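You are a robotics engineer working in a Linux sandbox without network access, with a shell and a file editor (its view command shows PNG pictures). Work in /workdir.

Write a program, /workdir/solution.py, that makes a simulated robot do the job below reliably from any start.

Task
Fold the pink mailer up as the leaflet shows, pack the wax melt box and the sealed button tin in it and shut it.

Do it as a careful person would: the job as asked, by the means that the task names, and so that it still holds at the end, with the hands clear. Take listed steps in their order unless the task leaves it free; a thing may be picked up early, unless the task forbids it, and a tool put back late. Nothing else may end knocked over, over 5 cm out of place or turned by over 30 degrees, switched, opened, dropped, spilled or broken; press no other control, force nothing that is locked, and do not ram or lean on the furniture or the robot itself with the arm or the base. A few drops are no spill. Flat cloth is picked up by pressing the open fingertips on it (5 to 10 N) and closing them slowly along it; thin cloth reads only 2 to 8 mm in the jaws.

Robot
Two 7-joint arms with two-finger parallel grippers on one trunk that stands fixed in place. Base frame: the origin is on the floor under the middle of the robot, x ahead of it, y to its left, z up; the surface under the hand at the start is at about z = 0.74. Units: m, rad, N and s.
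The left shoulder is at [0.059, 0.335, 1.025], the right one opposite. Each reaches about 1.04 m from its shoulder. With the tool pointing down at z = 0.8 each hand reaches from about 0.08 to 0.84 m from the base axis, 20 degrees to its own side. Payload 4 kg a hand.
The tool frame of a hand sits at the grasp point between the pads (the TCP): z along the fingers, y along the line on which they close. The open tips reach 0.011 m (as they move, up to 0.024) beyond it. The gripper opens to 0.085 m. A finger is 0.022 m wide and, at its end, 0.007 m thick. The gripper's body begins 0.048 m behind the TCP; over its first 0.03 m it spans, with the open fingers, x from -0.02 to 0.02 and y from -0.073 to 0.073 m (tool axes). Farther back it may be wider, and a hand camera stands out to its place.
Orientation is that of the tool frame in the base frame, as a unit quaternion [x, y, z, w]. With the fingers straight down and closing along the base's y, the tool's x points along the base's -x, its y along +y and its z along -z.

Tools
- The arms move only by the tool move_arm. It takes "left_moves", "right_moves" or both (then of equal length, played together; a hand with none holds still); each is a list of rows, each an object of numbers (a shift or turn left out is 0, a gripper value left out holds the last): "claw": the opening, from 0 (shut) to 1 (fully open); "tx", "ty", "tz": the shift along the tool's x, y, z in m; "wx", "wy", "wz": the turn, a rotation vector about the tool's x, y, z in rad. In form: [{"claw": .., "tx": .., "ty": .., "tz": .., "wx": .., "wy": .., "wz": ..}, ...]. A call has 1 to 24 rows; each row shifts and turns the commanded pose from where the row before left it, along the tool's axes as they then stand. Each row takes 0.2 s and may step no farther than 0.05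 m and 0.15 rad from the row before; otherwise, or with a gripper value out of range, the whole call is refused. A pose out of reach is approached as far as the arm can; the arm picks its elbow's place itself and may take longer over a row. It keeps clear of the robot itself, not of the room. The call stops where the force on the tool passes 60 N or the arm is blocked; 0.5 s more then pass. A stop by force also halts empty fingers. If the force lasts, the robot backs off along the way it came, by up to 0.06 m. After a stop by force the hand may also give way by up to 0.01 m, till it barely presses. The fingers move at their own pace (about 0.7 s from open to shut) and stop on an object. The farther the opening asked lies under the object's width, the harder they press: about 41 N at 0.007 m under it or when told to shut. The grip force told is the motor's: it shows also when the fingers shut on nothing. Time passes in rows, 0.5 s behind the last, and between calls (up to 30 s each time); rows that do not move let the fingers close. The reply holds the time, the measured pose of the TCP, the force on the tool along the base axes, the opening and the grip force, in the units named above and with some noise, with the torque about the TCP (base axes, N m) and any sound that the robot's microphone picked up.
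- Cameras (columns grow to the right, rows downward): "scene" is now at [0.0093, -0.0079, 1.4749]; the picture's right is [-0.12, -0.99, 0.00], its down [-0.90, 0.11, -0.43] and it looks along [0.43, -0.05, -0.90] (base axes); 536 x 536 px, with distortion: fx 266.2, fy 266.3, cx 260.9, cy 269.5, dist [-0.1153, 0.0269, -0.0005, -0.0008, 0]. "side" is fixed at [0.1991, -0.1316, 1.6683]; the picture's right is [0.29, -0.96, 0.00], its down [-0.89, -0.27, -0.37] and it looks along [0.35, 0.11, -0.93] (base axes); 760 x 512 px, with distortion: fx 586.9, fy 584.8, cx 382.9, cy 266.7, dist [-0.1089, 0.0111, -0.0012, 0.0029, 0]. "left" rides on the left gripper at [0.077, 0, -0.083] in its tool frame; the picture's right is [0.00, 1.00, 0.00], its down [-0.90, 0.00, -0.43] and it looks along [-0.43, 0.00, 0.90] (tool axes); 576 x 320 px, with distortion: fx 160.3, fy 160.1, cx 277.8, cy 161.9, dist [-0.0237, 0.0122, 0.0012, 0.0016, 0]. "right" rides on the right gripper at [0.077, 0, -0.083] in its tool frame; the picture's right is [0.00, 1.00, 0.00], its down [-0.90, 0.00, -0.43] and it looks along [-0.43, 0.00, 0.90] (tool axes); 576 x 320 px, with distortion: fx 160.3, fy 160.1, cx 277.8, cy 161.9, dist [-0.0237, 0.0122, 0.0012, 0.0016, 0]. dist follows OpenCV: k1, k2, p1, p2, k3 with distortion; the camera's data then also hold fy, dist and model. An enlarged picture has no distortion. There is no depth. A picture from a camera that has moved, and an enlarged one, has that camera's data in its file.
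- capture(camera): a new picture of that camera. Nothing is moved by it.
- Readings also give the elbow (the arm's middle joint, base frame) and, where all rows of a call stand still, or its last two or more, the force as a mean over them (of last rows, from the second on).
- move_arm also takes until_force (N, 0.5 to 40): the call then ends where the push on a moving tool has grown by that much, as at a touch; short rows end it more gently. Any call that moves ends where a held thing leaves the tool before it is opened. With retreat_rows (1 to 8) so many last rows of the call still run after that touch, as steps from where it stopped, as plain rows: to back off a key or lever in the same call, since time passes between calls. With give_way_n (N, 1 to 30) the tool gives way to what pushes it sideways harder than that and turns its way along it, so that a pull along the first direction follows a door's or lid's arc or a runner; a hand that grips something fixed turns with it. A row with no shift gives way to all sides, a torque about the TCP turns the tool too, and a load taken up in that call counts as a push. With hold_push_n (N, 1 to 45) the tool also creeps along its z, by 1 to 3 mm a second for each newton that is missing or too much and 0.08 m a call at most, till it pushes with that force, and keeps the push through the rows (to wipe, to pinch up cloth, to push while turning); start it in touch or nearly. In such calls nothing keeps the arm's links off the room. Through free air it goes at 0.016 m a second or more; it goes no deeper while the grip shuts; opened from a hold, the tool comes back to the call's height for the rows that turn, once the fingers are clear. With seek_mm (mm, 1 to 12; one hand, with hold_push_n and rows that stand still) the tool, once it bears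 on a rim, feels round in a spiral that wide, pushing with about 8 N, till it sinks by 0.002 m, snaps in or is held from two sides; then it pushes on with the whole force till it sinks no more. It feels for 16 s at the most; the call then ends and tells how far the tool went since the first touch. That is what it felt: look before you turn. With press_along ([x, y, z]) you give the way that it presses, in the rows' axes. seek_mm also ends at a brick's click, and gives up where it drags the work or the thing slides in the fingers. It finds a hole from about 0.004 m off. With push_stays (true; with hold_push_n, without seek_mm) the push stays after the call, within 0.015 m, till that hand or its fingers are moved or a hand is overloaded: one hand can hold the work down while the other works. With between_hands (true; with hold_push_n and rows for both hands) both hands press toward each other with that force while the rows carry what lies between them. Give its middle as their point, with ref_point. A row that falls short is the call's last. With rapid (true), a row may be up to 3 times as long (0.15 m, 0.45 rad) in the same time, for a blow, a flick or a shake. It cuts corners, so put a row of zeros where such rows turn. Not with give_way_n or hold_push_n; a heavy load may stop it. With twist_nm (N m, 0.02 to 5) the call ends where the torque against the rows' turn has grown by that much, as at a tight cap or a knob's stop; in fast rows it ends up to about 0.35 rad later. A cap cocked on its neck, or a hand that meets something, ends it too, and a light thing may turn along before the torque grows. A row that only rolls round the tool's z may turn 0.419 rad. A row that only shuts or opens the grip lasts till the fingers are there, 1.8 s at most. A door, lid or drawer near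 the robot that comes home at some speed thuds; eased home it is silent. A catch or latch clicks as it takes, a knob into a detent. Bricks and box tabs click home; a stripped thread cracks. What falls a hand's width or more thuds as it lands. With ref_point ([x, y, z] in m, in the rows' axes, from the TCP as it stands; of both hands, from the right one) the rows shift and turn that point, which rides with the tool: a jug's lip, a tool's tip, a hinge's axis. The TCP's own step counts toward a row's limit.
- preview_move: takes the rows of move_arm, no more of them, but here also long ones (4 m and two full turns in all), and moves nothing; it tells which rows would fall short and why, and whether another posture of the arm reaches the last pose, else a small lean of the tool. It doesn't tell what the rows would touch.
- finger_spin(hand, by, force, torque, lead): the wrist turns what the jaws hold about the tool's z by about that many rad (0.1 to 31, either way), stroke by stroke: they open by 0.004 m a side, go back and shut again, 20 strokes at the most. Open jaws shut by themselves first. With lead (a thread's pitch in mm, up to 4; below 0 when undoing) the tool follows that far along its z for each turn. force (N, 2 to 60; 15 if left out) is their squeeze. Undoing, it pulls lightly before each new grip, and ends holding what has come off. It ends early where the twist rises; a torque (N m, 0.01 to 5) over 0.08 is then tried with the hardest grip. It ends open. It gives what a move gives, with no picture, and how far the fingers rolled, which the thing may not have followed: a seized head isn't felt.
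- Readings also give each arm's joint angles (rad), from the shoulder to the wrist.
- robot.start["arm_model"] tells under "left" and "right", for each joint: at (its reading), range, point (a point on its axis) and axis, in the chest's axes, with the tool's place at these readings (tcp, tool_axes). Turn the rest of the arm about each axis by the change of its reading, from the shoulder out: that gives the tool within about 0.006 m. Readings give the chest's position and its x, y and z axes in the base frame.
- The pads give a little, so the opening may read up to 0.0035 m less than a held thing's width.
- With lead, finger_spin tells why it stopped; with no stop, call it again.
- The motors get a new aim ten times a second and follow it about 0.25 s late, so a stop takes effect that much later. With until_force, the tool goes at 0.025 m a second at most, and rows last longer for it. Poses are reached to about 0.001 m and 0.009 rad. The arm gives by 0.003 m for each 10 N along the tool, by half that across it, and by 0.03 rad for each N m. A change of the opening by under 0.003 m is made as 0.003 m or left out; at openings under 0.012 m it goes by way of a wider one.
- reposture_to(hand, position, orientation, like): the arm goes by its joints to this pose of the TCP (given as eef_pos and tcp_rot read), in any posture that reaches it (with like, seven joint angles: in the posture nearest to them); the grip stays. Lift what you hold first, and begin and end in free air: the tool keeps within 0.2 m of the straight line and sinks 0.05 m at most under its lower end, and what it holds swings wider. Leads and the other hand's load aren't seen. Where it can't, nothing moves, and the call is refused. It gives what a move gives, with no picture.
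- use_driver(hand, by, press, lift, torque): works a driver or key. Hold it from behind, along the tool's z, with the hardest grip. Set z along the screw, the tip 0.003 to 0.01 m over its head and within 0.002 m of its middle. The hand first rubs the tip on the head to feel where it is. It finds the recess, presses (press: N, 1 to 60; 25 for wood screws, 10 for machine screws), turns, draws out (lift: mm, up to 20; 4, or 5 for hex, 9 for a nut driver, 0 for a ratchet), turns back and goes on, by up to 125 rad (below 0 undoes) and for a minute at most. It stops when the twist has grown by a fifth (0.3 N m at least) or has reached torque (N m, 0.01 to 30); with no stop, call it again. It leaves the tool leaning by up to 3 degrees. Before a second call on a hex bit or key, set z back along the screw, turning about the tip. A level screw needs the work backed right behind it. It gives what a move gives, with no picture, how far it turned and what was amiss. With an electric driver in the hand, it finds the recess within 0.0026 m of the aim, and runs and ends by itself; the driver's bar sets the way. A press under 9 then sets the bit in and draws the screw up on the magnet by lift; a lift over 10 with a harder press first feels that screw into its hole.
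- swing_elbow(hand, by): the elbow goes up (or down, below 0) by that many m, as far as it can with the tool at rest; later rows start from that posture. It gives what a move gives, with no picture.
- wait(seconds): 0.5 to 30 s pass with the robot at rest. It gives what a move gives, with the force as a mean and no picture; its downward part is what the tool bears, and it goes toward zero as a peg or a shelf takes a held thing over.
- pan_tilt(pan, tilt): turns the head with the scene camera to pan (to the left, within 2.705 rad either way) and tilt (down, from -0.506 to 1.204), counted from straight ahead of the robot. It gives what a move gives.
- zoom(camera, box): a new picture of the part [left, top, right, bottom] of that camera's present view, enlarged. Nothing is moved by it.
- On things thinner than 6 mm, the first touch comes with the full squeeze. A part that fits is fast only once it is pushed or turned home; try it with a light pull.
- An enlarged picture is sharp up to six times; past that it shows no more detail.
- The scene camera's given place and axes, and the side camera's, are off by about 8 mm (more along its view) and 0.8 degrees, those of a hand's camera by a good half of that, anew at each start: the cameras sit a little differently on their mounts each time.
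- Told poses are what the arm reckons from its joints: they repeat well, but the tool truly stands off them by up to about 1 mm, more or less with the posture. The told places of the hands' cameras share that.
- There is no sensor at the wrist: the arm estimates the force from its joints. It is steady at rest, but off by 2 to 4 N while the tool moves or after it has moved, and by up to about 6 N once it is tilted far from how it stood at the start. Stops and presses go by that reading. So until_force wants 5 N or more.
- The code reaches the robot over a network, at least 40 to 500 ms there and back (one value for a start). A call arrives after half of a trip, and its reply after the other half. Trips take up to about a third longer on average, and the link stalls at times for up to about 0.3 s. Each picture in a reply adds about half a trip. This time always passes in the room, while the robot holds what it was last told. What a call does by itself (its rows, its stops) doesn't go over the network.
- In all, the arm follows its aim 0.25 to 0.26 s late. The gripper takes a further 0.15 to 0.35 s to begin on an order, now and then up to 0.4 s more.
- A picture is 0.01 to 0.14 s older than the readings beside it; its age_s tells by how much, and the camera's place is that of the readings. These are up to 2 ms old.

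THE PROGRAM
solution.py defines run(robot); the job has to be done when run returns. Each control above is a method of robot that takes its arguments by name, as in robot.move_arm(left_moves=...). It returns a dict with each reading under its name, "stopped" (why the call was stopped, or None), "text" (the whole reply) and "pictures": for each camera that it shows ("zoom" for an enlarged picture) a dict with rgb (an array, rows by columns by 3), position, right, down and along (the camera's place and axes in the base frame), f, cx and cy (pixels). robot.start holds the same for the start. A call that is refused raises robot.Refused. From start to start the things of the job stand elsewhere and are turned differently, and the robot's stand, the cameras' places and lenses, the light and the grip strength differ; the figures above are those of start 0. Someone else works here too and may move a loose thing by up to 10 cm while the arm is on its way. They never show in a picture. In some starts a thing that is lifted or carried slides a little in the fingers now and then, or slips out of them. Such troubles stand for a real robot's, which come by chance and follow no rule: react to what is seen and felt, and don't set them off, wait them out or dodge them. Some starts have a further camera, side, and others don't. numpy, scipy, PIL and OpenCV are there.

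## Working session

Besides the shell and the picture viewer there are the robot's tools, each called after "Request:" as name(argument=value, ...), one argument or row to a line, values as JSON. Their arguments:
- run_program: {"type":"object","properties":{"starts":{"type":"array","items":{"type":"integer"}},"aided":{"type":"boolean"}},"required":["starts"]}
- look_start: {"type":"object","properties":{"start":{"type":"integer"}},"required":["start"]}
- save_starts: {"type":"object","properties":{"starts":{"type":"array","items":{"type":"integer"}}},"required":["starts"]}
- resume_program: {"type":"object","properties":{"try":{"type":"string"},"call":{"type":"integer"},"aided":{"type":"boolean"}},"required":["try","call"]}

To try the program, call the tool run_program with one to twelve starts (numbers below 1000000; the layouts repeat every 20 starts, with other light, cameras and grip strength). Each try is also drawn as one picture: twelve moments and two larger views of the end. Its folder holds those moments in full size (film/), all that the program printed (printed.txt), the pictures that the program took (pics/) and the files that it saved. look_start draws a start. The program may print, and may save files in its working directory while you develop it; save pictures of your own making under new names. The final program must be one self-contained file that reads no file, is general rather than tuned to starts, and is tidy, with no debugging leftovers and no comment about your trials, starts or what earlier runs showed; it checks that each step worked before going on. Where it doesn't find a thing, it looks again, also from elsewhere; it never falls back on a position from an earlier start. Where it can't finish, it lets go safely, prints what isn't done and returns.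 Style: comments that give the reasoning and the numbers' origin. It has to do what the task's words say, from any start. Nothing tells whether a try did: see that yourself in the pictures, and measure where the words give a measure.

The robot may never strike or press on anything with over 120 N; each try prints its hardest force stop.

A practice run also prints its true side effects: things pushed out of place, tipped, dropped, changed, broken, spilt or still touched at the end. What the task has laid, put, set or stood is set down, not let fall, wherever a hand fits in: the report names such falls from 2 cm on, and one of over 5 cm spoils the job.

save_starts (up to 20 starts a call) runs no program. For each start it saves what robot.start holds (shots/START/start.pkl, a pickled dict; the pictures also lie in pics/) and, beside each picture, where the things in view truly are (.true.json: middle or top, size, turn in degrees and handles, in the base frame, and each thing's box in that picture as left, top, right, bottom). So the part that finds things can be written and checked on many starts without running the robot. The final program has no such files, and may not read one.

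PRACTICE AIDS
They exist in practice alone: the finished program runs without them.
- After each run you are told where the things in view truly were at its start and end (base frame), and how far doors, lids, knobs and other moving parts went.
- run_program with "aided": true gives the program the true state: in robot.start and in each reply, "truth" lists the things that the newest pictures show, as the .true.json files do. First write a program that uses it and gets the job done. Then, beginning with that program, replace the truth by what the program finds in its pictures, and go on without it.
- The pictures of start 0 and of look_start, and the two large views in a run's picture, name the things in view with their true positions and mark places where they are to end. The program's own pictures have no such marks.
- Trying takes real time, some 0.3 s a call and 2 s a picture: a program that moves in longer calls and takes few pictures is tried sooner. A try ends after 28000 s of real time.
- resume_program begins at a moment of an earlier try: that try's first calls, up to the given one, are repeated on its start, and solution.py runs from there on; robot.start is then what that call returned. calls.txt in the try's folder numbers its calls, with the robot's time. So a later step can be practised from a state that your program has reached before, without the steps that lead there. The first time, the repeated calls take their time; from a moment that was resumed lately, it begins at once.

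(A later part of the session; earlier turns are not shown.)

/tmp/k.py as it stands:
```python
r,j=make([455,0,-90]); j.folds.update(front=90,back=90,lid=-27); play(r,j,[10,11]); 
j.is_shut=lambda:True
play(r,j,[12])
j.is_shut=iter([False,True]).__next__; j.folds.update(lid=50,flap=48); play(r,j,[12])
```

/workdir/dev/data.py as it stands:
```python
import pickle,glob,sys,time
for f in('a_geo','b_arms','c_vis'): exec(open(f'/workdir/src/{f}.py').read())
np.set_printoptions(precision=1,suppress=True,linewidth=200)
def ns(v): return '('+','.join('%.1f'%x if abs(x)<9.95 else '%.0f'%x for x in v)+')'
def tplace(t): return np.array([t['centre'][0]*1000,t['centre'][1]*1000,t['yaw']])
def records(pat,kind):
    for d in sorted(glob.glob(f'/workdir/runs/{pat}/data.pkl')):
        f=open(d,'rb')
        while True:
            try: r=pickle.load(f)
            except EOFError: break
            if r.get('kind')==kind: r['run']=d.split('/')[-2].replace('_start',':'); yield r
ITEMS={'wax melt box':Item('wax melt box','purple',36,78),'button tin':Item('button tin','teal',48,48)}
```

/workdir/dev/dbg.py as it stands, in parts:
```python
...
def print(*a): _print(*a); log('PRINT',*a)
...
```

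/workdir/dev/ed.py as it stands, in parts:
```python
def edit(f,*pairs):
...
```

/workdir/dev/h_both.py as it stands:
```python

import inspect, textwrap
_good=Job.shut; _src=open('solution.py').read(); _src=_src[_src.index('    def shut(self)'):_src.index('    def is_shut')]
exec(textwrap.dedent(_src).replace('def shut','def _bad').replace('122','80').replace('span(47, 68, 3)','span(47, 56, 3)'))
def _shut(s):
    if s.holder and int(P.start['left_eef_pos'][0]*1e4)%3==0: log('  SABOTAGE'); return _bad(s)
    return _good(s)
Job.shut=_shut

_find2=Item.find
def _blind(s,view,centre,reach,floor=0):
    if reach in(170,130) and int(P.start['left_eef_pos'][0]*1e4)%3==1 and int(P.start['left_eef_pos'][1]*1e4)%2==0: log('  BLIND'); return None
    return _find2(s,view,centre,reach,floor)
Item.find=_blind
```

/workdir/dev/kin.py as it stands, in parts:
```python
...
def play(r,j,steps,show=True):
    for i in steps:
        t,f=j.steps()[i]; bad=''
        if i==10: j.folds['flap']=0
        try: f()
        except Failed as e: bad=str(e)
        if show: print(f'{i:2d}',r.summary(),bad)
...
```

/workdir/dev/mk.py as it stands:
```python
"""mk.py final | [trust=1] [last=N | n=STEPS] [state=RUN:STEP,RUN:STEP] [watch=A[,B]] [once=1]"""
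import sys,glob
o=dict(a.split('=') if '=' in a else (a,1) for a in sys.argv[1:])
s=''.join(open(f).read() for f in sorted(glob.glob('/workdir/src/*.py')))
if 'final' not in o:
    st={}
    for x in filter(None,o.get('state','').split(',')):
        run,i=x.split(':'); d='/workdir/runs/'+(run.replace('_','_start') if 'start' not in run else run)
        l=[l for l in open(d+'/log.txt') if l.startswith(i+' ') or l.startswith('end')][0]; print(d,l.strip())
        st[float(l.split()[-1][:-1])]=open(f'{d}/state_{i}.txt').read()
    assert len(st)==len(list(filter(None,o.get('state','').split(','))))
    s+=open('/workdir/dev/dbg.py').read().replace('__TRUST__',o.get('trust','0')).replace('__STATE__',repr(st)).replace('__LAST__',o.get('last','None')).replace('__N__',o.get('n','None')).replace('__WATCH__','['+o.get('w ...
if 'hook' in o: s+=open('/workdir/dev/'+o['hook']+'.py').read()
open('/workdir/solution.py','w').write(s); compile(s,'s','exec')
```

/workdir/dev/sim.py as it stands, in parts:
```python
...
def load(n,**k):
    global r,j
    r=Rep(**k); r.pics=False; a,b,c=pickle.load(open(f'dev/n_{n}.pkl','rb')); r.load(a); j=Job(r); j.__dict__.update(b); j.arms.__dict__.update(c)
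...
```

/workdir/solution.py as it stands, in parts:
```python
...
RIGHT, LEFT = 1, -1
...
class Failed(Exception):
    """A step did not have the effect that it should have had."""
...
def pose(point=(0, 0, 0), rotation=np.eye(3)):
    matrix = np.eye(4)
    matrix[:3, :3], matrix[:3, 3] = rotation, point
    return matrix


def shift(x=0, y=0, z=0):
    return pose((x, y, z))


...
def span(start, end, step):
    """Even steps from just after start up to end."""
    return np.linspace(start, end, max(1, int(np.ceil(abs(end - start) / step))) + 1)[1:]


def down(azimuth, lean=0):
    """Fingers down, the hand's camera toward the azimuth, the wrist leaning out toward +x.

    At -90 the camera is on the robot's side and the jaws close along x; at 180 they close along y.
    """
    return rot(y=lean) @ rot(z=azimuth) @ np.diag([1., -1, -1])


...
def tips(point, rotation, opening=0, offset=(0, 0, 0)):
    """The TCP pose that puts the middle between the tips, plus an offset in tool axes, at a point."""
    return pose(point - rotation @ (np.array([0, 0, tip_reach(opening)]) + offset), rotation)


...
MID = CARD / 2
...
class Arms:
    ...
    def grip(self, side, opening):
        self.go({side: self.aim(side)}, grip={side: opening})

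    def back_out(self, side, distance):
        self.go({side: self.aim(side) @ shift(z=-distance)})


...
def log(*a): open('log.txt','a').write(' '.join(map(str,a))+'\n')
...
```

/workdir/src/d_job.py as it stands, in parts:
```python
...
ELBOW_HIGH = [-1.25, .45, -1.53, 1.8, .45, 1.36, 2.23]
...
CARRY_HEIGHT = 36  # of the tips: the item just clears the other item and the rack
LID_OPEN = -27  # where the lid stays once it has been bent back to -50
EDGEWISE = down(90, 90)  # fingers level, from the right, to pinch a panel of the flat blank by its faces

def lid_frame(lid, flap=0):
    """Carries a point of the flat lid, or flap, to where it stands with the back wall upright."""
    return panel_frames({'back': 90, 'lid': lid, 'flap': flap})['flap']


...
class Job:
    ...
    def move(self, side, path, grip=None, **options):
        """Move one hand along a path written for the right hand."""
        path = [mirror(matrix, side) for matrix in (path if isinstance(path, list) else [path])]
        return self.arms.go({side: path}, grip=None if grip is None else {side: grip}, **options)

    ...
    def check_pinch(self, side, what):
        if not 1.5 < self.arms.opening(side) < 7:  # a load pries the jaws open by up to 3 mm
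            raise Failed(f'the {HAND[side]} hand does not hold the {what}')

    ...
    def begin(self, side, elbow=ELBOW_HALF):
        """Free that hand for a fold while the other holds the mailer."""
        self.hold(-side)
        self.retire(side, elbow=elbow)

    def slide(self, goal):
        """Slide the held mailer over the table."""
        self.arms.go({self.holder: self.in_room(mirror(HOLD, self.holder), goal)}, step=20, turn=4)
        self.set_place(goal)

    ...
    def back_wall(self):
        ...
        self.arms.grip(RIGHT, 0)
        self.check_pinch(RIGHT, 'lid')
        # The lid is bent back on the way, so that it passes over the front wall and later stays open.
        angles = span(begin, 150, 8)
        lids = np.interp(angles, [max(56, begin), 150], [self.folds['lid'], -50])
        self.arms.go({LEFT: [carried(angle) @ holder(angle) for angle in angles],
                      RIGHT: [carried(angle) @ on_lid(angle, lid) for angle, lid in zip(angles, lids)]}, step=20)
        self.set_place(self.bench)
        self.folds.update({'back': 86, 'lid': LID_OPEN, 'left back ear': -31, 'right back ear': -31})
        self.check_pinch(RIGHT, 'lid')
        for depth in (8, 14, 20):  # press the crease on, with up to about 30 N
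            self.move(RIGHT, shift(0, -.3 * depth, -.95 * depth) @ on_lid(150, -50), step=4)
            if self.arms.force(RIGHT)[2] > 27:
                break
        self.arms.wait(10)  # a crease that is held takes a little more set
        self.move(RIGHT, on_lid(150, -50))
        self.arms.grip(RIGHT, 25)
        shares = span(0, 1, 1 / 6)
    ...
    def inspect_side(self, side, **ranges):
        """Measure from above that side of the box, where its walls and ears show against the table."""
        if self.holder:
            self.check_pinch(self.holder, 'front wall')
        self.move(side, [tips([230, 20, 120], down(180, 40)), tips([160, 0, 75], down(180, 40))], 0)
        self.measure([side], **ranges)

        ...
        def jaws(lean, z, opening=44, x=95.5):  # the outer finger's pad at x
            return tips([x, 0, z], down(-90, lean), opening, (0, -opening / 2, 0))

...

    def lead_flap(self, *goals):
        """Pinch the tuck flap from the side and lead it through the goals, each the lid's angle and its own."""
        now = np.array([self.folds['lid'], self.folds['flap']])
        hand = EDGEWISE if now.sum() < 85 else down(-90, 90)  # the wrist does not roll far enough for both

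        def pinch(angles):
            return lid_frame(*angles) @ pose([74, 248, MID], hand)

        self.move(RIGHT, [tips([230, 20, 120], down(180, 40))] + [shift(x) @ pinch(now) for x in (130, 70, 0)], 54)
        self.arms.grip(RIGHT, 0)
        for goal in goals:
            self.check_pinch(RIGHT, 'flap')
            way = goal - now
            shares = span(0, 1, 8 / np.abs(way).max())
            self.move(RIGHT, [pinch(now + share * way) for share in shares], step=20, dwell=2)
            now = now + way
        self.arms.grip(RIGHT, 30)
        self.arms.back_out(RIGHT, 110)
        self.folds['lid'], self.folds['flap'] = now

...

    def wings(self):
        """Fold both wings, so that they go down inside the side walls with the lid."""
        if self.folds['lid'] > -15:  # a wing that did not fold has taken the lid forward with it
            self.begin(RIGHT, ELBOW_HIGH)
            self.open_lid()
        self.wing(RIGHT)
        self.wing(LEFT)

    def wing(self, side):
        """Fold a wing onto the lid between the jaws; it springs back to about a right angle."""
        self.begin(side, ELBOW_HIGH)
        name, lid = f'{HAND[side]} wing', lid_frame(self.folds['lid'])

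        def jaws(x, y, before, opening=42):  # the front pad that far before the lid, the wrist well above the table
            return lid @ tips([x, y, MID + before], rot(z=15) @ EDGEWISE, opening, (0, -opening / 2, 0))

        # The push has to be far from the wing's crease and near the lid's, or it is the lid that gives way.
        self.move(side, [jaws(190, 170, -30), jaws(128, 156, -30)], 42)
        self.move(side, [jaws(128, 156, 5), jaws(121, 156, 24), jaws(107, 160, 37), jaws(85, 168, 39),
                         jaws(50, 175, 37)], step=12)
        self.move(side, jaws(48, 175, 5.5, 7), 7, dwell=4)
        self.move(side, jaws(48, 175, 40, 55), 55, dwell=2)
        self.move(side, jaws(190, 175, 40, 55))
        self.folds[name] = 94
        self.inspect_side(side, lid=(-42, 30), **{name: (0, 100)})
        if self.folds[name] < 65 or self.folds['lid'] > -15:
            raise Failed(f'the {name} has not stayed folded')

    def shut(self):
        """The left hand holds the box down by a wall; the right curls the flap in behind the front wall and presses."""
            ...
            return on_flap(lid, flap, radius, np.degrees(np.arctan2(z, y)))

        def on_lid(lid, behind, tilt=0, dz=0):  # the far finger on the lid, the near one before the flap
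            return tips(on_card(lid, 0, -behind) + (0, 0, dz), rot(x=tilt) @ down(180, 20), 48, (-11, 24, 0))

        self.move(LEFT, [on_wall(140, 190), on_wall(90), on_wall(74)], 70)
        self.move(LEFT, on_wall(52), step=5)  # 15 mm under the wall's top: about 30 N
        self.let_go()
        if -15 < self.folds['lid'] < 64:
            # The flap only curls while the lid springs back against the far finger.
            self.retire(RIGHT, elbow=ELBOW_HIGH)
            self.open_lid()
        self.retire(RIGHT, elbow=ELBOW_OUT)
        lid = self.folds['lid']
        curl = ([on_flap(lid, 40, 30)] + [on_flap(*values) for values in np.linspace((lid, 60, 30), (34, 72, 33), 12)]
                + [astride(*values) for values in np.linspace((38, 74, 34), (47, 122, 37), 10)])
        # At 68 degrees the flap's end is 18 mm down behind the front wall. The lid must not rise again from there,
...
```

```bash
cd /workdir; for s in 29 33 26 27 22 39 0 16 17 35 36 38; do echo "== $s"; sed -n '/^10 crease/,/^11 fold/p' runs/048_start$s/log.txt | grep -v "^1[01] \|slide" | cut -c1-170; done; for s in 0 16 35; do sed -n '/^12 shut/,$p' runs/048_start$s/log.txt | cut -c1-170; done
```

```text
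== 29
  292 M(458,7.4,-90) err(0.1,-1.6,0.3) lid-30  
  301 M(455,-1.4,-91) err(-0.2,-2.4,-0.6) lid=-28/-30? flap=28/0?  
  310 M(455,-1.1,-91) err(-0.3,-2.1,-0.7) flap=24/0?  
PRINT crease the flap: the flap has not stayed bent
  310 withdraw 
  323 M(455,-0.1,-90) err(-0.3,-1.1,-0.2) [flap 55] lid-26  
  331 M(455,-0.6,-90) err(0.4,-2.6,-0.4) lid=-25/-26? flap=40/55?  
  340 M(455,-1.0,-91) err(0.4,-3.0,-0.7) flap=20/55?  
PRINT crease the flap: the flap has not stayed bent
  340 withdraw 
  353 M(455,0.5,-90) err(0.1,-1.5,-0.1) [flap 59] lid-29  
  361 M(454,-2.0,-91) err(0.9,-3.0,-0.6) lid=-25/-29? flap=40/59?  
  370 M(455,-1.5,-91) err(0.6,-2.5,-0.9) flap=12/59?  
PRINT crease the flap: the flap has not stayed bent
  370 withdraw 
  383 M(454,-0.1,-90) err(-0.3,-1.1,-0.1) [flap 61] lid-30  
  391 M(455,-1.9,-91) err(0.2,-2.9,-0.9) lid=-27/-30? flap=40/61?  
  400 M(455,-2.0,-91) err(1.0,-3.0,-0.6) flap=24/61?  
PRINT crease the flap: the flap has not stayed bent
  400 withdraw 
PRINT Not done: crease the flap
== 33
  327 M(415,-23,-89) err(-1.1,0.5,0.8) lid-29  
  336 M(458,0.9,-90) err(0.9,-0.1,-1.1) lid=-29/-29? flap=12/-0?  
  345 M(457,0.7,-90) err(0.3,-0.3,-0.4) flap=16/-0?  
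PRINT crease the flap: the flap has not stayed bent
  345 withdraw 
  358 M(456,0.3,-89) err(-0.9,-0.7,0.6) [flap 55] lid-28  
  366 M(458,0.1,-91) err(0.7,0.1,-0.7) lid=-27/-28? flap=20/55?  
  375 M(457,0.6,-91) err(1.0,0.6,-0.8) flap=8/55?  
PRINT crease the flap: the flap has not stayed bent
  375 withdraw 
  388 M(456,0.4,-90) err(-1.4,0.4,0.5) [flap 59] lid-31  
  396 M(455,0.6,-91) err(0.9,-0.4,-0.5) lid=-29/-31? flap=16/59?  
PRINT crease the flap: the right hand does not hold the flap
  398 withdraw 
  411 M(453,-0.1,-89) err(-1.3,-0.1,0.7) [flap 58] lid-32  
  419 M(456,1.3,-91) err(0.8,0.3,-0.7) lid=-32/-32? flap=16/58?  
   421> stopped in row 1 (right hand): the held thing left the tool; the commanded pose is now the
   422> stopped in row 1 (right hand): the held thing left the tool; the commanded pose is now the
PRINT crease the flap: the right hand does not hold the flap
  423 withdraw 
PRINT Not done: crease the flap
== 26
  283 M(455,6.6,-90) err(-0.4,-0.4,-0.2) lid-26  
  292 M(455,-1.0,-90) err(0.1,-1.0,-0.2) lid=-27/-26? flap=0/0?  
  301 M(455,-0.5,-90) err(0.3,-1.5,0.0) flap=57/0?  
== 27
  303 M(452,6.5,-90) err(0.4,-0.5,0.8) lid-25  
  312 M(453,-0.6,-90) err(0.4,-1.6,-0.4) lid=-27/-25? flap=0/0?  
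  321 M(454,-0.5,-90) err(0.6,-1.5,-0.3) flap=58/0?  
== 22
  287 M(457,5.9,-88) err(0.9,-0.1,0.5) lid-31  
  296 M(455,1.3,-90) err(0.3,-0.7,0.4) lid=-26/-31? flap=0/-0?  
  305 M(455,1.5,-90) err(0.3,-0.5,0.2) flap=58/-0?  
== 39
  308 M(456,9.1,-89) err(-0.2,-1.9,0.2) lid-30  
  317 M(455,-0.1,-90) err(0.2,-2.1,0.2) lid=-28/-30? flap=3/-0?  
  326 M(455,-0.1,-90) err(0.4,-2.1,-0.0) flap=60/-0?  
== 0
  262 M(458,6.1,-90) err(0.3,-0.9,0.2) lid-29  
  271 M(455,-0.9,-90) err(0.7,-1.9,0.3) lid=-26/-29? flap=0/-0?  
  280 M(455,-0.7,-90) err(0.9,-2.7,-0.3) flap=62/-0?  
== 16
  276 M(455,13,-91) err(0.0,-0.7,0.1) lid-24  
  285 M(456,0.4,-90) err(-0.0,-0.6,-0.2) lid=-28/-24? flap=4/-0?  
  294 M(457,-0.1,-90) err(0.7,-1.1,-0.0) flap=57/-0?  
== 17
  271 M(459,5.5,-90) err(1.1,-0.5,0.7) lid-29  
  280 M(457,0.4,-90) err(0.8,-1.6,-0.2) lid=-28/-29? flap=0/-0?  
  289 M(457,0.1,-90) err(0.7,-0.9,-0.3) flap=59/-0?  
== 35
  254 M(463,5.0,-89) err(1.8,-1.0,1.1) lid-30  
  263 M(457,1.4,-90) err(1.7,-0.6,0.4) lid=-27/-30? flap=0/-0?  
  272 M(457,1.4,-90) err(1.7,-0.6,0.2) flap=58/-0?  
== 36
  271 M(453,14,-88) err(-1.2,0.7,0.7) lid-29  
  280 M(455,-2.8,-90) err(-1.1,-2.8,0.1) lid=-26/-29? flap=0/-0?  
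  289 M(455,-2.6,-90) err(-1.1,-2.6,-0.1) flap=61/-0?  
== 38
  252 M(451,7.0,-90) err(0.4,-0.0,-0.2) lid-28  
  261 M(453,-1.1,-90) err(-0.8,-1.1,-0.5) lid=-27/-28? flap=2/-0?  
  270 M(453,-0.9,-91) err(-0.6,-0.9,-0.7) flap=61/-0?  
12 shut the lid @309 669s
  SABOTAGE
  333 M(454,1.5,-89) err(0.1,-1.5,-0.0) lid=51/-29? flap=47/-0?  
PRINT shut the lid: the lid has not stayed shut
  336 withdraw 
  342 M(454,1.3,-89) err(0.3,-1.7,-0.1) lid=51/-29? flap=46/-0?  
  352 M(453,1.2,-89) err(-1.4,-1.8,-0.2) lid=51/49 flap=46/-0?  
  362 M(455,1.4,-89) err(0.7,-1.6,0.6) lid=-6/49?  
PRINT shut the lid: the lid has not stayed open
  362 withdraw 
  375 M(455,1.4,-89) err(0.8,-1.6,-0.3) lid=-7/49? flap=50/-0?  
  385 M(455,0.2,-90) err(0.6,-1.8,0.1) lid=-5/49? flap=47/-0?  
  394 M(454,0.0,-90) err(0.4,-2.0,0.1) lid=-7/49?  
PRINT shut the lid: the lid has not stayed open
  394 withdraw 
  407 M(455,0.2,-90) err(0.7,-1.8,0.3) lid=-9/49? flap=50/-0?  
  417 M(454,-1.7,-90) err(0.4,-1.7,-0.2) lid=-6/49? flap=47/-0?  
  426 M(455,-1.5,-90) err(0.7,-1.5,-0.1) lid=-9/49?  
PRINT shut the lid: the lid has not stayed open
  426 withdraw 
PRINT Not done: shut the lid
12 shut the lid @323 620s
  SABOTAGE
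  347 M(458,0.6,-90) err(-0.2,0.6,-0.3) lid=47/-24? flap=46/-0?  
PRINT shut the lid: the lid has not stayed shut
  350 withdraw 
  356 M(458,0.7,-90) err(-0.2,0.7,-0.4) lid=47/-24? flap=46/-0?  
  366 M(457,-0.1,-90) err(-0.5,-0.1,-0.3) lid=47/48 flap=47/-0?  
  376 M(457,-0.4,-90) err(-0.5,-0.4,-0.1) lid=-10/48?  
PRINT shut the lid: the lid has not stayed open
  376 withdraw 
  389 M(458,0.4,-91) err(0.4,0.4,0.1) lid=-9/48? flap=54/-0?  
  399 M(458,-0.7,-91) err(-0.1,-0.7,0.5) lid=-9/48? flap=55/-0?  
  408 M(458,-0.4,-91) err(0.0,-0.4,0.5) lid=-10/48?  
PRINT shut the lid: the lid has not stayed open
  408 withdraw 
  421 M(458,0.2,-91) err(0.3,0.2,0.1) lid=-11/48? flap=55/-0?  
  431 M(458,-2.0,-91) err(-0.1,-1.0,0.1) lid=-9/48? flap=80/-0?  
  440 M(458,-1.9,-91) err(0.2,-0.9,0.2) lid=-8/48? [Rwing 57]  
PRINT shut the lid: the lid has not stayed open
  440 withdraw 
PRINT Not done: shut the lid
12 shut the lid @301 643s
  SABOTAGE
  325 M(456,2.5,-89) err(0.7,0.5,0.5) lid=49/-30? flap=48/-0?  
PRINT shut the lid: the lid has not stayed shut
  328 withdraw 
  334 M(456,2.5,-89) err(0.7,0.5,0.6) lid=49/-30? flap=48/-0?  
  344 M(455,2.0,-90) err(-0.3,-0.0,0.3) lid=51/48 flap=43/-0?  
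  354 M(457,2.1,-90) err(2.6,0.1,0.0) lid=-5/48?  
PRINT shut the lid: the lid has not stayed open
  354 withdraw 
  367 M(457,2.4,-90) err(2.5,0.4,0.1) lid=-7/48? flap=47/-0?  
  377 M(456,1.6,-90) err(2.4,-0.4,-0.2) lid=-5/48? flap=45/-0?  
  386 M(456,1.4,-90) err(2.2,-0.6,-0.3) lid=-7/48?  
PRINT shut the lid: the lid has not stayed open
  386 withdraw 
  399 M(456,1.7,-90) err(2.0,-0.3,-0.1) lid=-8/48? flap=47/-0?  
  409 M(456,1.3,-90) err(2.1,-0.7,-0.3) lid=-7/48? flap=45/-0?  
  418 M(456,1.2,-90) err(1.8,-0.8,-0.3) lid=-9/48?  
PRINT shut the lid: the lid has not stayed open
  418 withdraw 
PRINT Not done: shut the lid
```

```bash
cd /workdir; for s in 33 27 39 22; do echo "== $s"; sed -n '/^8 pack/,/^10 cre/p' runs/048_start$s/log.txt | cut -c1-150; done; cat dev/ov2.py
```

```text
== 33
8 pack the wax melt box @209 388s
  217 wax true(546,216,-101) z8 err(0.7,-0.1,2.1)
  218 M(455,3.2,-89) err(-1.2,1.2,0.1)  
  222 M(455,2.2,-89) err(-1.4,0.2,0.2) lid-29  
  225 slide (415,-30,-90)
  232 M(415,-28,-89) err(-0.8,1.1,-0.0)  
  BLIND
  BLIND
  247 M(416,-28,-89) err(-0.4,1.2,-0.2) lid-29  
  BLIND
  252 wax true(412,-7.0,-179) z11 None
  252 look_closer 
  254 wax true(412,-7.0,-179) z11 None
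  256 look_closer 
  258 wax true(412,-7.0,-179) z11 None
  260 look_closer 
  262 wax true(412,-7.0,-179) z11 err(1.9,0.6,1.6)
  265 push_aside 
  273 M(415,-23,-89) err(-0.6,1.0,0.5) lid-29  
  BLIND
  278 wax true(412,19,-178) z11 None
  278 look_closer 
  280 wax true(412,19,-178) z11 err(2.0,1.4,0.8)
9 pack the button tin @284 508s
  287 but true(602,-260,78) z8 err(-0.2,2.4,0.0)
  288 M(415,-23,-89) err(-0.8,1.3,0.6)  
  BLIND
  BLIND
PRINT pack the button tin: the fingers did not close on the button tin
  295 withdraw 
  301 but true(660,-283,79) z8 err(-1.0,2.1,-0.0)
  302 M(415,-23,-89) err(-0.8,1.2,0.6)  
  BLIND
  BLIND
  317 M(415,-22,-90) err(-0.9,1.5,0.5) lid-29  
  BLIND
  322 but true(417,-43,104) z11 err(1.0,0.6,0.0)
10 crease the flap @323 556s
== 27
8 pack the wax melt box @213 467s
  221 wax true(603,261,30) z8 err(-1.4,-1.0,-2.3)
  222 M(452,2.2,-90) err(0.5,0.2,-0.4)  
  BLIND
  BLIND
  237 M(453,1.6,-90) err(0.6,-0.4,-0.3) lid-25  
  BLIND
  242 wax true(455,22,-1.0) z11 None
  242 look_closer 
  244 wax true(455,22,-1.0) z11 None
  246 look_closer 
  248 wax true(455,22,-1.0) z11 None
  251 look_closer 
  253 wax true(455,22,-1.0) z11 err(1.8,-1.4,2.1)
  255 push_aside 
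  263 M(453,6.1,-90) err(0.6,-0.9,0.5) lid-25  
  BLIND
  268 wax true(455,40,0.0) z11 None
  268 look_closer 
  270 wax true(455,40,0.0) z11 err(2.8,-0.6,1.3)
9 pack the button tin @274 576s
  277 but true(670,-170,29) z8 err(-0.5,0.8,-0.0)
  278 M(452,6.7,-91) err(0.5,-0.3,0.5)  
  BLIND
  BLIND
   288> stopped in row 1 (right hand): the force on the tool changed by as much as was asked; the 
  293 M(453,6.5,-90) err(0.8,-0.5,0.5) lid-25  
  BLIND
  298 but true(452,-12,44) z11 err(0.9,-0.1,0.0)
10 crease the flap @299 615s
== 39
8 pack the wax melt box @216 417s
  224 wax true(602,241,-150) z8 err(-0.8,-1.3,-1.2)
  225 M(456,4.6,-89) err(0.5,-0.4,0.3)  
  BLIND
  BLIND
  242 M(456,4.2,-89) err(0.0,-0.8,0.3) lid-30  
  BLIND
  247 wax true(457,26,2.0) z11 None
  247 look_closer 
  249 wax true(457,26,2.0) z11 None
  251 look_closer 
  253 wax true(457,26,2.0) z11 None
  255 look_closer 
  257 wax true(457,26,2.0) z11 err(1.8,-1.7,-0.1)
  260 push_aside 
  268 M(456,9.2,-89) err(0.3,-1.8,0.1) lid-30  
  BLIND
  273 wax true(457,51,1.0) z11 None
  273 look_closer 
  275 wax true(457,51,1.0) z11 err(2.6,-0.6,1.8)
9 pack the button tin @279 522s
  282 but true(600,-260,-55) z8 err(0.4,0.5,-0.0)
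  283 M(456,9.7,-89) err(0.4,-1.3,0.1)  
  BLIND
  BLIND
  298 M(456,9.6,-89) err(0.5,-1.4,0.0) lid-30  
  BLIND
  303 but true(457,-10,-32) z11 err(1.3,-0.6,-0.0)
10 crease the flap @304 557s
== 22
8 pack the wax melt box @194 391s
  202 wax true(614,274,165) z8 err(-0.0,-0.2,-2.7)
  203 M(457,1.1,-89) err(1.4,0.1,0.3)  
  206 wax true(614,274,165) z8 err(0.3,0.5,1.6)
  208 wax true(614,274,165) z8 err(0.8,-0.2,1.3)
   212> stopped in row 6 (left hand): the held thing left the tool; the commanded pose is now the 
PRINT pack the wax melt box: it slipped out of the fingers
  212 withdraw 
  219 wax true(608,273,160) z8 err(-0.1,-0.2,-2.2)
  220 M(457,1.0,-89) err(1.4,0.0,0.3)  
  223 wax true(608,273,160) z8 err(-0.4,0.1,-0.5)
  225 wax true(608,273,160) z8 err(0.8,0.1,-0.1)
   229> stopped in row 19 (left hand): the held thing left the tool; the commanded pose is now the
PRINT pack the wax melt box: it slipped out of the fingers
  229 withdraw 
  235 wax true(485,260,44) z8 err(0.3,-0.7,3.3)
  236 M(457,1.1,-89) err(1.4,0.1,0.3)  
  238 wax true(485,260,44) z8 err(-0.2,0.2,-1.3)
  240 wax true(485,260,44) z8 err(-0.2,0.2,-0.4)
  251 M(457,0.5,-89) err(0.7,-0.5,0.4) lid-31  
  252 wax true(458,21,2.0) z11 err(0.9,-0.3,0.5)
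  252 push_aside 
  260 M(457,6.0,-89) err(0.6,0.0,0.1) lid-31  
  261 wax true(457,46,2.0) z11 err(1.3,-0.9,0.4)
9 pack the button tin @262 498s
  265 but true(666,-204,-160) z8 err(0.9,1.8,-0.0)
  266 M(457,6.7,-89) err(1.3,0.7,-0.0)  
  268 but true(666,-204,-160) z8 err(1.1,-0.6,-0.0)
  270 but true(666,-204,-160) z8 err(0.8,-0.7,-0.0)
  281 M(457,6.4,-89) err(1.1,0.4,-0.1) lid-31  
  282 but true(456,-13,-141) z11 err(1.7,0.4,-0.0)
10 crease the flap @283 525s
"""ov2.py PAT "[(run,call)]" RANGES [vote]: refit and overlay"""
exec(open('/workdir/dev/data.py').read()); exec(open('/workdir/src/d_job.py').read()); rows=[]
for r in records(sys.argv[1],'measure'):
    if (r['run'],r['call']) not in eval(sys.argv[2]): continue
    j=Job.__new__(Job); j.arms=type('A',(),{})(); j.place,j.folds=r['before'][0].copy(),dict(r['before'][1]); j.holder=r['holder']; vs=[View(*a) for a in r['views']]; it=iter(vs[1:])
    j.scene_view=lambda:vs[0]; j.hand_view=lambda s:next(it); R=r['ranges']; R=eval(sys.argv[3]); j.measure([0]*(len(vs)-1),**R); print(r['run'],r['call'],{k:round(j.folds[k]) for k in R}); ims=[]
    for v,a in zip(vs,r['views']):
        im=a[0]['rgb'].copy()
        if len(sys.argv)>4: im=(im*.6+np.dstack([v.vote>0,v.vote<0,v.table])*90).astype(np.uint8)
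        for c in cv2.findContours(v.silhouette(j.place,j.folds),cv2.RETR_LIST,cv2.CHAIN_APPROX_NONE)[0]: cv2.polylines(im,[c],True,(255,255,0),1)
        ims.append(cv2.resize(im,(int(im.shape[1]*300/im.shape[0]),300),interpolation=cv2.INTER_AREA))
    rows.append(np.hstack(ims))
w=max(r.shape[1] for r in rows); cv2.imwrite('/workdir/dev/v.png',np.vstack([np.pad(r,((0,0),(0,w-r.shape[1]),(0,0))) for r in rows])[:,:,::-1])
```

```bash
cd /workdir; cat dev/data.py; python3 dev/ov2.py '048_*' "[('048_29',301),('048_29',310),('048_33',345),('048_26',301),('048_start29',301),('048_start29',310),('048_start33',345),('048_start26',301)]" "R" vote
```

```text
import pickle,glob,sys,time
for f in('a_geo','b_arms','c_vis'): exec(open(f'/workdir/src/{f}.py').read())
np.set_printoptions(precision=1,suppress=True,linewidth=200)
def ns(v): return '('+','.join('%.1f'%x if abs(x)<9.95 else '%.0f'%x for x in v)+')'
def tplace(t): return np.array([t['centre'][0]*1000,t['centre'][1]*1000,t['yaw']])
def records(pat,kind):
    for d in sorted(glob.glob(f'/workdir/runs/{pat}/data.pkl')):
        f=open(d,'rb')
        while True:
            try: r=pickle.load(f)
            except EOFError: break
            if r.get('kind')==kind: r['run']=d.split('/')[-2].replace('_start',':'); yield r
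ITEMS={'wax melt box':Item('wax melt box','purple',36,78),'button tin':Item('button tin','teal',48,48)}Traceback (most recent call last):
  File "/workdir/dev/ov2.py", line 13, in <module>
    w=max(r.shape[1] for r in rows); cv2.imwrite('/workdir/dev/v.png',np.vstack([np.pad(r,((0,0),(0,w-r.shape[1]),(0,0))) for r in rows])[:,:,::-1])
ValueError: max() iterable argument is empty
```

```bash
cd /workdir; python3 dev/ov2.py '048_*' "[('048:29',301),('048:29',310),('048:33',345),('048:26',301)]" "R" vote && python3 -c "
import cv2; print(cv2.imread('dev/v.png').shape)"
```

```text
048:26 301 {'flap': 57}
048:29 301 {'lid': -28, 'flap': 28}
048:29 310 {'flap': 24}
048:33 345 {'flap': 16}
(1200, 840, 3)
```

View /workdir/dev/v.png

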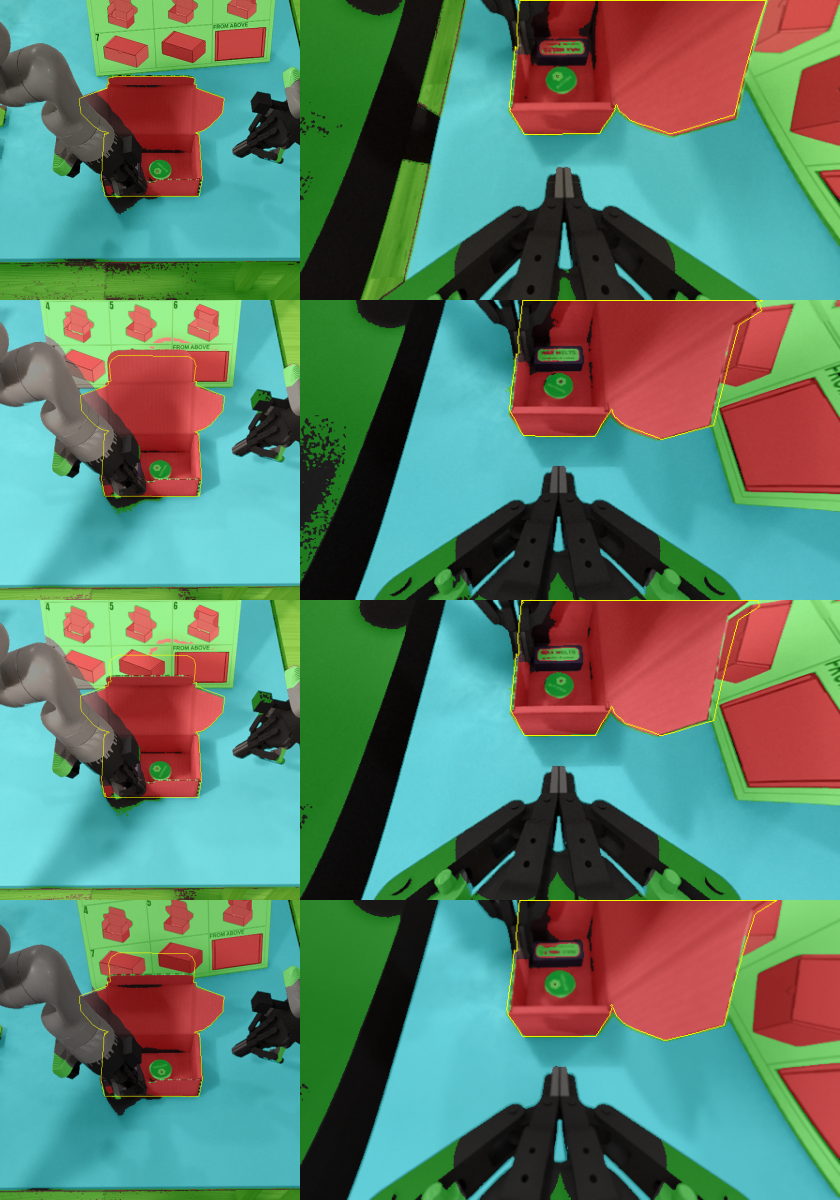

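```bash
cd /workdir; cat > /tmp/e.py <<'EOF'
exec(open('/workdir/dev/ed.py').read())
edit('src/d_job.py',
("""    def lead_flap(self, *goals):""","""    def wing(self, side):""",
'''    def lead_flap(self, *stations):
        """Pinch the tuck flap from the side and lead it along the stations, each the lid's angle and its own."""
        hand = EDGEWISE if sum(stations[0]) < 85 else down(-90, 90)  # the wrist does not roll far enough for both

        def pinch(angles):
            return lid_frame(*angles) @ pose([74, 248, MID], hand)

        approach = [shift(x) @ pinch(stations[0]) for x in (130, 70, 0)]
        self.move(RIGHT, [tips([230, 20, 120], down(180, 40))] + approach, 54)
        self.arms.grip(RIGHT, 0)
        for start, way in zip(stations, np.diff(stations, axis=0)):
            self.check_pinch(RIGHT, 'flap')
            shares = span(0, 1, 8 / np.abs(way).max())
            self.move(RIGHT, [pinch(start + share * way) for share in shares], step=20, dwell=2)
        self.arms.grip(RIGHT, 30)
        self.arms.back_out(RIGHT, 110)
        self.folds['lid'], self.folds['flap'] = stations[-1]

    def open_lid(self):
        """Make sure that the lid leans back, and bend it back by its flap if it has come forward."""
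        self.inspect_side(RIGHT, lid=(-42, 64))
        if self.folds['lid'] > 0:
            self.lead_flap(*((lid, self.folds.get('flap', 0)) for lid in (self.folds['lid'], -50, -15)))
            self.inspect_side(RIGHT, lid=(-42, 64))
        if self.folds['lid'] > 10:  # once it has been almost shut, it stays back by only 5 to 10 degrees
            raise Failed('the lid has not stayed open')

    def flap(self):
        """Crease the tuck flap. That it is still in the jaws at 110 degrees shows that it has been bent."""
        self.begin(RIGHT, ELBOW_HIGH)
        self.slide(self.bench)
        self.open_lid()
        # Its angle can't be seen against the leaflet's pink drawings. The open jaws find it up to 30 degrees
        # off, so any further try aims half way between flat and the 58 degrees that it springs back to.
        start, self.folds['flap'] = self.folds.get('flap', 0), 29
        self.lead_flap(*((self.folds['lid'], flap) for flap in (start, 110, 58)))

    def wings(self):
        """Fold both wings, so that they go down inside the side walls with the lid."""
        if self.folds['lid'] > 0:  # a wing that did not fold has taken the lid forward with it
            self.begin(RIGHT, ELBOW_HIGH)
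            self.open_lid()
        self.wing(RIGHT)
        self.wing(LEFT)

'''),
("""        if self.folds[name] < 65 or self.folds['lid'] > -15:""","""        if self.folds[name] < 65 or self.folds['lid'] > 0:"""),
("""        if -15 < self.folds['lid'] < 64:""","""        if 0 < self.folds['lid'] < 64:"""),
("""LID_OPEN = -27  # where the lid stays once it has been bent back to -50
""",""),
("""        self.folds.update({'back': 86, 'lid': LID_OPEN, 'left back ear': -31, 'right back ear': -31})
""","""        # These are the angles that the creases spring back to; the table has bent the ears outward.
        self.folds.update({'back': 86, 'lid': -27, 'left back ear': -31, 'right back ear': -31})
"""),
)
EOF
python3 /tmp/e.py; grep -n LID_OPEN src/*; awk 'length>120{print FILENAME":"FNR": "length": "$0}' src/*.py; sed -i "s/if i==10: j.folds\['flap'\]=0/pass/" dev/kin.py; python3 dev/kin.py "$(cat /tmp/k.py)"
cat dev/h_shut.py > dev/h_both.py; cat >> dev/h_both.py <<'EOF'

_K=lambda:int(P.start['left_eef_pos'][0]*1e4)%3
_gw=Job.wing; _src=open('solution.py').read(); _src=_src[_src.index('    def wing(self'):_src.index('    def shut(self)')]
exec(textwrap.dedent(_src).replace('def wing','def _badw').replace('jaws(128, 156','jaws(108, 190').replace('jaws(121, 156','jaws(106, 190').replace('jaws(107, 160','jaws(100, 190').replace('jaws(85, 168','jaws(85, 190'))
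_once=set()
def _wing(s,side):
    if _K()==1 and 'w' not in _once: _once.add('w'); log('  SABOTAGE wing'); return _badw(s,side)
    return _gw(s,side)
Job.wing=_wing
_cp=Job.check_pinch; _cnt=[0]
def _check(s,side,what):
    if what=='flap' and _K()==2:
        _cnt[0]+=1
        if _cnt[0]==1+int(P.start['left_eef_pos'][1]*1e4)%2: log('  SABOTAGE flap',_cnt[0]); raise Failed('sabotage')
    return _cp(s,side,what)
Job.check_pinch=_check
EOF
python3 dev/mk.py hook=h_both; python3 - <<'EOF'
import pickle
for s in range(40):
    d=pickle.load(open(f'/workdir/shots/{s}/start.pkl','rb'))
    a=int(d['left_eef_pos'][0]*1e4)%3; b=int(d['left_eef_pos'][1]*1e4)%2
    print(s,['shut','wing','flap%d'%(1+b)][a],end='; ')
EOF
```

```text
10  | l q2>0.38 q6>0.23 v0.14 ey303 ez1344 low2000 | r q2>0.47 q6>0.49 v0.14 ey506 ez874 low874 j7:0.13 
11  | l q2>0.28 q6>0.23 v0.14 ey303 ez1043 low894 | r q2>0.42 q6>0.24 v0.25 ey296 ez971 low894 
12  | l q2>0.47 q6>0.47 v0.13 ey512 ez1011 low918 | r q2>0.25 q6>0.24 v0.22 ey296 ez1222 low1237 
12  | l q2>0.47 q6>0.47 v0.13 ey512 ez1011 low918 | r q2>0.47 q6>0.49 v0.23 ey350 ez995 low867 
0 shut; 1 wing; 2 shut; 3 wing; 4 shut; 5 flap1; 6 shut; 7 shut; 8 wing; 9 wing; 10 shut; 11 flap1; 12 flap2; 13 wing; 14 wing; 15 wing; 16 shut; 17 shut; 18 wing; 19 flap2; 20 shut; 21 flap1; 22 flap2; 23 wing; 24 flap1; 25 wing; 26 wing; 27 wing; 28 flap1; 29 shut; 30 wing; 31 flap1; 32 shut; 33 wing; 34 wing; 35 shut; 36 shut; 37 shut; 38 shut; 39 wing; 
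```

Request:
run_program(
  starts=[0,16,29,35,37,33,26,23,21,24,12,19],
  aided=true,
)

```text
start 0: the program ran to its end; ended at 883 s after 388 calls; force stops 0; side effects: none; picture: runs/049_start0/film.png
truly, at the start (base frame, m): pink mailer middle [0.445, -0.039, 0.741], turned -104.0 degrees; wax melt box middle [0.638, 0.145, 0.748], turned -112.0 degrees; pink mailer inside top [0.449, -0.04, 0.743], turned -104.0 degrees; sealed button tin middle [0.599, -0.323, 0.748], turned -141.0 degrees; pink mailer right back ear middle [0.5, -0.168, 0.741], turned to 0.0 degrees (shut 90.0, open 0.0); pink mailer right inner wall middle [0.399, -0.231, 0.741], turned to 0.0 degrees (shut 90.0, open 0.0); pink mailer right wall top middle [0.407, -0.196, 0.741], turned to 0.0 degrees (shut 90.0, open 0.0); pink mailer right outer wall middle [0.416, -0.161, 0.741], turned to -0.0 degrees (shut 90.0, open 0.0); pink mailer right lid wing middle [0.584, -0.181, 0.741], turned to 0.0 degrees (shut 90.0, open 0.0); pink mailer right front ear middle [0.338, -0.129, 0.741], turned to -0.0 degrees (shut 90.0, open 0.0); pink mailer back wall middle [0.528, -0.059, 0.741], turned to -0.0 degrees (shut 90.0, open 0.0); pink mailer left inner wall middle [0.492, 0.153, 0.741], turned to 0.0 degrees (shut 90.0, open 0.0); pink mailer left wall top middle [0.484, 0.118, 0.741], turned to 0.0 degrees (shut 90.0, open 0.0); pink mailer left front ear middle [0.391, 0.091, 0.741], turned to -0.0 degrees (shut 90.0, open 0.0); pink mailer lid middle [0.609, -0.079, 0.741], turned to -0.0 degrees (shut 90.0, open 0.0); pink mailer left outer wall middle [0.475, 0.084, 0.741], turned to -0.0 degrees (shut 90.0, open 0.0)
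truly, at the end (base frame, m): pink mailer middle [0.455, 0.003, 0.742], turned -90.0 degrees; wax melt box middle [0.456, 0.043, 0.752], turned -180.0 degrees; pink mailer inside top [0.459, 0.003, 0.743], turned -90.0 degrees; corrugated card layer middle [0.429, 0.362, 0.754], turned -90.0 degrees; pink viola blotter middle [0.346, 0.362, 0.754], turned -90.0 degrees; ribbed drying rack middle [0.47, 0.362, 0.746], turned -90.0 degrees; blue daisy blotter middle [0.512, 0.362, 0.754], turned -90.0 degrees; corrugated card layer middle [0.595, 0.362, 0.754], turned -90.0 degrees; flower press base middle [0.492, 0.57, 0.772], turned -90.0 degrees; brass wing nut middle [0.598, 0.498, 0.757], turned -90.0 degrees; pink mailer left wall top middle [0.455, 0.093, 0.806], turned to 94.8 degrees (shut 90.0, open 0.0); pink mailer right wall top middle [0.455, -0.087, 0.806], turned to 91.7 degrees (shut 90.0, open 0.0); steel washer middle [0.598, 0.545, 0.756], turned -90.0 degrees; pink mailer left front ear middle [0.426, 0.093, 0.773], turned to 89.5 degrees (shut 90.0, open 0.0); pink mailer left outer wall middle [0.455, 0.097, 0.774], turned to 89.6 degrees (shut 90.0, open 0.0); pink mailer right front ear middle [0.426, -0.087, 0.773], turned to 89.5 degrees (shut 90.0, open 0.0)
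truly, parts that move: pink mailer right back ear turns from 90 (shut) to 0 (open) degrees: 0 at the start, -57.7 to 169.1 on the way, 89.5 at the end; pink mailer right inner wall turns from 90 (shut) to 0 (open) degrees: 0 at the start, 0 to 110.3 on the way, 87.6 at the end; pink mailer right wall top turns from 90 (shut) to 0 (open) degrees: 0 at the start, 0 to 99.4 on the way, 91.7 at the end; pink mailer right outer wall turns from 90 (shut) to 0 (open) degrees: -0 at the start, -0 to 90.4 on the way, 89.6 at the end; pink mailer right lid wing turns from 90 (shut) to 0 (open) degrees: 0 at the start, -6 to 172 on the way, 91.7 at the end; pink mailer right front ear turns from 90 (shut) to 0 (open) degrees: -0 at the start, -6.1 to 166.7 on the way, 89.5 at the end; pink mailer back wall turns from 90 (shut) to 0 (open) degrees: -0 at the start, -0.5 to 156 on the way, 91.1 at the end; pink mailer left inner wall turns from 90 (shut) to 0 (open) degrees: 0 at the start, 0 to 106.9 on the way, 84.9 at the end
pack the button tin: the button tin has been moved
shut the lid: the lid has not stayed shut
done

start 16: the program ran to its end; ended at 806 s after 458 calls; force stops 0; side effects: none; picture: runs/049_start16/film.png
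truly, at the start (base frame, m): pink mailer middle [0.39, 0.067, 0.741], turned -102.0 degrees; wax melt box middle [0.455, 0.369, 0.748], turned 107.0 degrees; pink mailer inside top [0.394, 0.066, 0.743], turned -102.0 degrees; sealed button tin middle [0.501, -0.154, 0.748], turned 51.0 degrees; pink mailer right lid wing middle [0.532, -0.072, 0.741], turned to 0.0 degrees (shut 90.0, open 0.0); pink mailer right back ear middle [0.448, -0.061, 0.741], turned to 0.0 degrees (shut 90.0, open 0.0); pink mailer left inner wall middle [0.431, 0.26, 0.741], turned to 0.0 degrees (shut 90.0, open 0.0); corrugated card layer middle [0.545, 0.562, 0.754], turned -90.0 degrees; pink mailer left wall top middle [0.424, 0.226, 0.741], turned to 0.0 degrees (shut 90.0, open 0.0); pink mailer right inner wall middle [0.348, -0.125, 0.741], turned to 0.0 degrees (shut 90.0, open 0.0); pink mailer right wall top middle [0.356, -0.091, 0.741], turned to 0.0 degrees (shut 90.0, open 0.0); blue daisy blotter middle [0.462, 0.562, 0.754], turned -90.0 degrees; pink mailer right outer wall middle [0.363, -0.056, 0.741], turned to -0.0 degrees (shut 90.0, open 0.0); pink mailer lid middle [0.554, 0.032, 0.741], turned to -0.0 degrees (shut 90.0, open 0.0); pink mailer tuck flap middle [0.632, 0.015, 0.741], turned to -0.0 degrees (shut 90.0, open 0.0); pink mailer back wall middle [0.473, 0.049, 0.741], turned to -0.0 degrees (shut 90.0, open 0.0)
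truly, at the end (base frame, m): pink mailer middle [0.462, 0.002, 0.741], turned -87.0 degrees; wax melt box middle [0.455, 0.369, 0.748], turned 107.0 degrees; pink mailer inside top [0.466, 0.003, 0.743], turned -87.0 degrees; sealed button tin middle [0.621, -0.179, 0.748], turned 33.0 degrees; brass v letter middle [0.54, -0.377, 0.754], turned -90.0 degrees; brass k letter middle [0.54, -0.427, 0.754], turned -90.0 degrees; corrugated card layer middle [0.379, 0.562, 0.754], turned -90.0 degrees; ribbed drying rack middle [0.421, 0.562, 0.746], turned -90.0 degrees; blue daisy blotter middle [0.462, 0.562, 0.754], turned -90.0 degrees; pink viola blotter middle [0.296, 0.562, 0.754], turned -90.0 degrees; pink mailer left wall top middle [0.456, 0.139, 0.794], turned to 37.5 degrees (shut 90.0, open 0.0); pink mailer right inner wall middle [0.471, -0.194, 0.743], turned to 0.5 degrees (shut 90.0, open 0.0); brass diamond ornament middle [0.606, -0.377, 0.754], turned -90.0 degrees; brass e letter middle [0.606, -0.427, 0.754], turned -90.0 degrees; pink mailer left inner wall middle [0.457, 0.109, 0.809], turned to 72.6 degrees (shut 90.0, open 0.0); pink mailer left lid wing middle [0.549, 0.112, 0.848], turned to 1.0 degrees (shut 90.0, open 0.0)
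truly, parts that move: pink mailer right lid wing turns from 90 (shut) to 0 (open) degrees: 0 at the start, 0 to 5.2 on the way, 1 at the end; pink mailer right back ear turns from 90 (shut) to 0 (open) degrees: 0 at the start, -32.1 to 166.7 on the way, 85.9 at the end; pink mailer left inner wall turns from 90 (shut) to 0 (open) degrees: 0 at the start, 0 to 121.4 on the way, 72.6 at the end; pink mailer left wall top turns from 90 (shut) to 0 (open) degrees: 0 at the start, -0.1 to 69.6 on the way, 37.5 at the end; pink mailer right inner wall turns from 90 (shut) to 0 (open) degrees: 0 at the start, -0.9 to 0.5 on the way, 0.5 at the end; pink mailer right wall top turns from 90 (shut) to 0 (open) degrees: 0 at the start, -0.7 to 1.6 on the way, 1.1 at the end; pink mailer right outer wall turns from 90 (shut) to 0 (open) degrees: -0 at the start, -0.1 to 12.5 on the way, 0.4 at the end; pink mailer lid turns from 90 (shut) to 0 (open) degrees: -0 at the start, -46.8 to -0 on the way, -23.2 at the end
lay the blank out: the button tin has been moved
lock the left wall: the left wall has not locked
lock the left wall: the left wall has not locked
lock the left wall: the left wall has not locked
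lock the left wall: the left wall has not locked
Not done: lock the left wall

start 29: the program ran to its end; ended at 789 s after 452 calls; force stops 0; side effects: none; picture: runs/049_start29/film.png
truly, at the start (base frame, m): pink mailer middle [0.468, -0.027, 0.741], turned 39.0 degrees; wax melt box middle [0.608, 0.234, 0.748], turned 159.0 degrees; pink mailer inside top [0.465, -0.024, 0.743], turned 39.0 degrees; sealed button tin middle [0.584, -0.243, 0.748], turned -40.0 degrees; pink mailer left front ear middle [0.433, -0.163, 0.741], turned to -0.0 degrees (shut 90.0, open 0.0); pink mailer front wall middle [0.522, -0.093, 0.741], turned to 0.0 degrees (shut 90.0, open 0.0); pink mailer left outer wall middle [0.37, -0.107, 0.741], turned to -0.0 degrees (shut 90.0, open 0.0); pink mailer left wall top middle [0.343, -0.13, 0.741], turned to 0.0 degrees (shut 90.0, open 0.0); pink mailer left inner wall middle [0.315, -0.152, 0.741], turned to 0.0 degrees (shut 90.0, open 0.0); pink mailer right front ear middle [0.608, -0.02, 0.741], turned to -0.0 degrees (shut 90.0, open 0.0); pink mailer right lid wing middle [0.443, 0.17, 0.741], turned to 0.0 degrees (shut 90.0, open 0.0); pink mailer left back ear middle [0.328, -0.034, 0.741], turned to 0.0 degrees (shut 90.0, open 0.0); brass v letter middle [0.54, -0.477, 0.754], turned -90.0 degrees; pink mailer right back ear middle [0.503, 0.109, 0.741], turned to 0.0 degrees (shut 90.0, open 0.0); pink mailer back wall middle [0.414, 0.039, 0.741], turned to -0.0 degrees (shut 90.0, open 0.0); pink mailer right outer wall middle [0.566, 0.053, 0.741], turned to -0.0 degrees (shut 90.0, open 0.0)
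truly, at the end (base frame, m): pink mailer middle [0.452, 0.003, 0.741], turned -88.0 degrees; wax melt box middle [0.608, 0.234, 0.748], turned 159.0 degrees; pink mailer inside top [0.456, 0.003, 0.743], turned -88.0 degrees; sealed button tin middle [0.682, -0.259, 0.748], turned -51.0 degrees; corrugated card layer middle [0.379, 0.462, 0.754], turned -90.0 degrees; ribbed drying rack middle [0.421, 0.462, 0.746], turned -90.0 degrees; blue daisy blotter middle [0.462, 0.462, 0.754], turned -90.0 degrees; pink viola blotter middle [0.296, 0.462, 0.754], turned -90.0 degrees; corrugated card layer middle [0.545, 0.462, 0.754], turned -90.0 degrees; brass v letter middle [0.54, -0.477, 0.754], turned -90.0 degrees; brass k letter middle [0.54, -0.527, 0.754], turned -90.0 degrees; pink mailer right inner wall middle [0.458, -0.194, 0.743], turned to 0.8 degrees (shut 90.0, open 0.0); pink mailer left lid wing middle [0.523, 0.111, 0.853], turned to 0.2 degrees (shut 90.0, open 0.0); pink mailer right lid wing middle [0.528, -0.101, 0.853], turned to 0.8 degrees (shut 90.0, open 0.0); brass diamond ornament middle [0.606, -0.477, 0.754], turned -90.0 degrees; pink mailer left wall top middle [0.45, 0.093, 0.807], turned to 90.0 degrees (shut 90.0, open 0.0)
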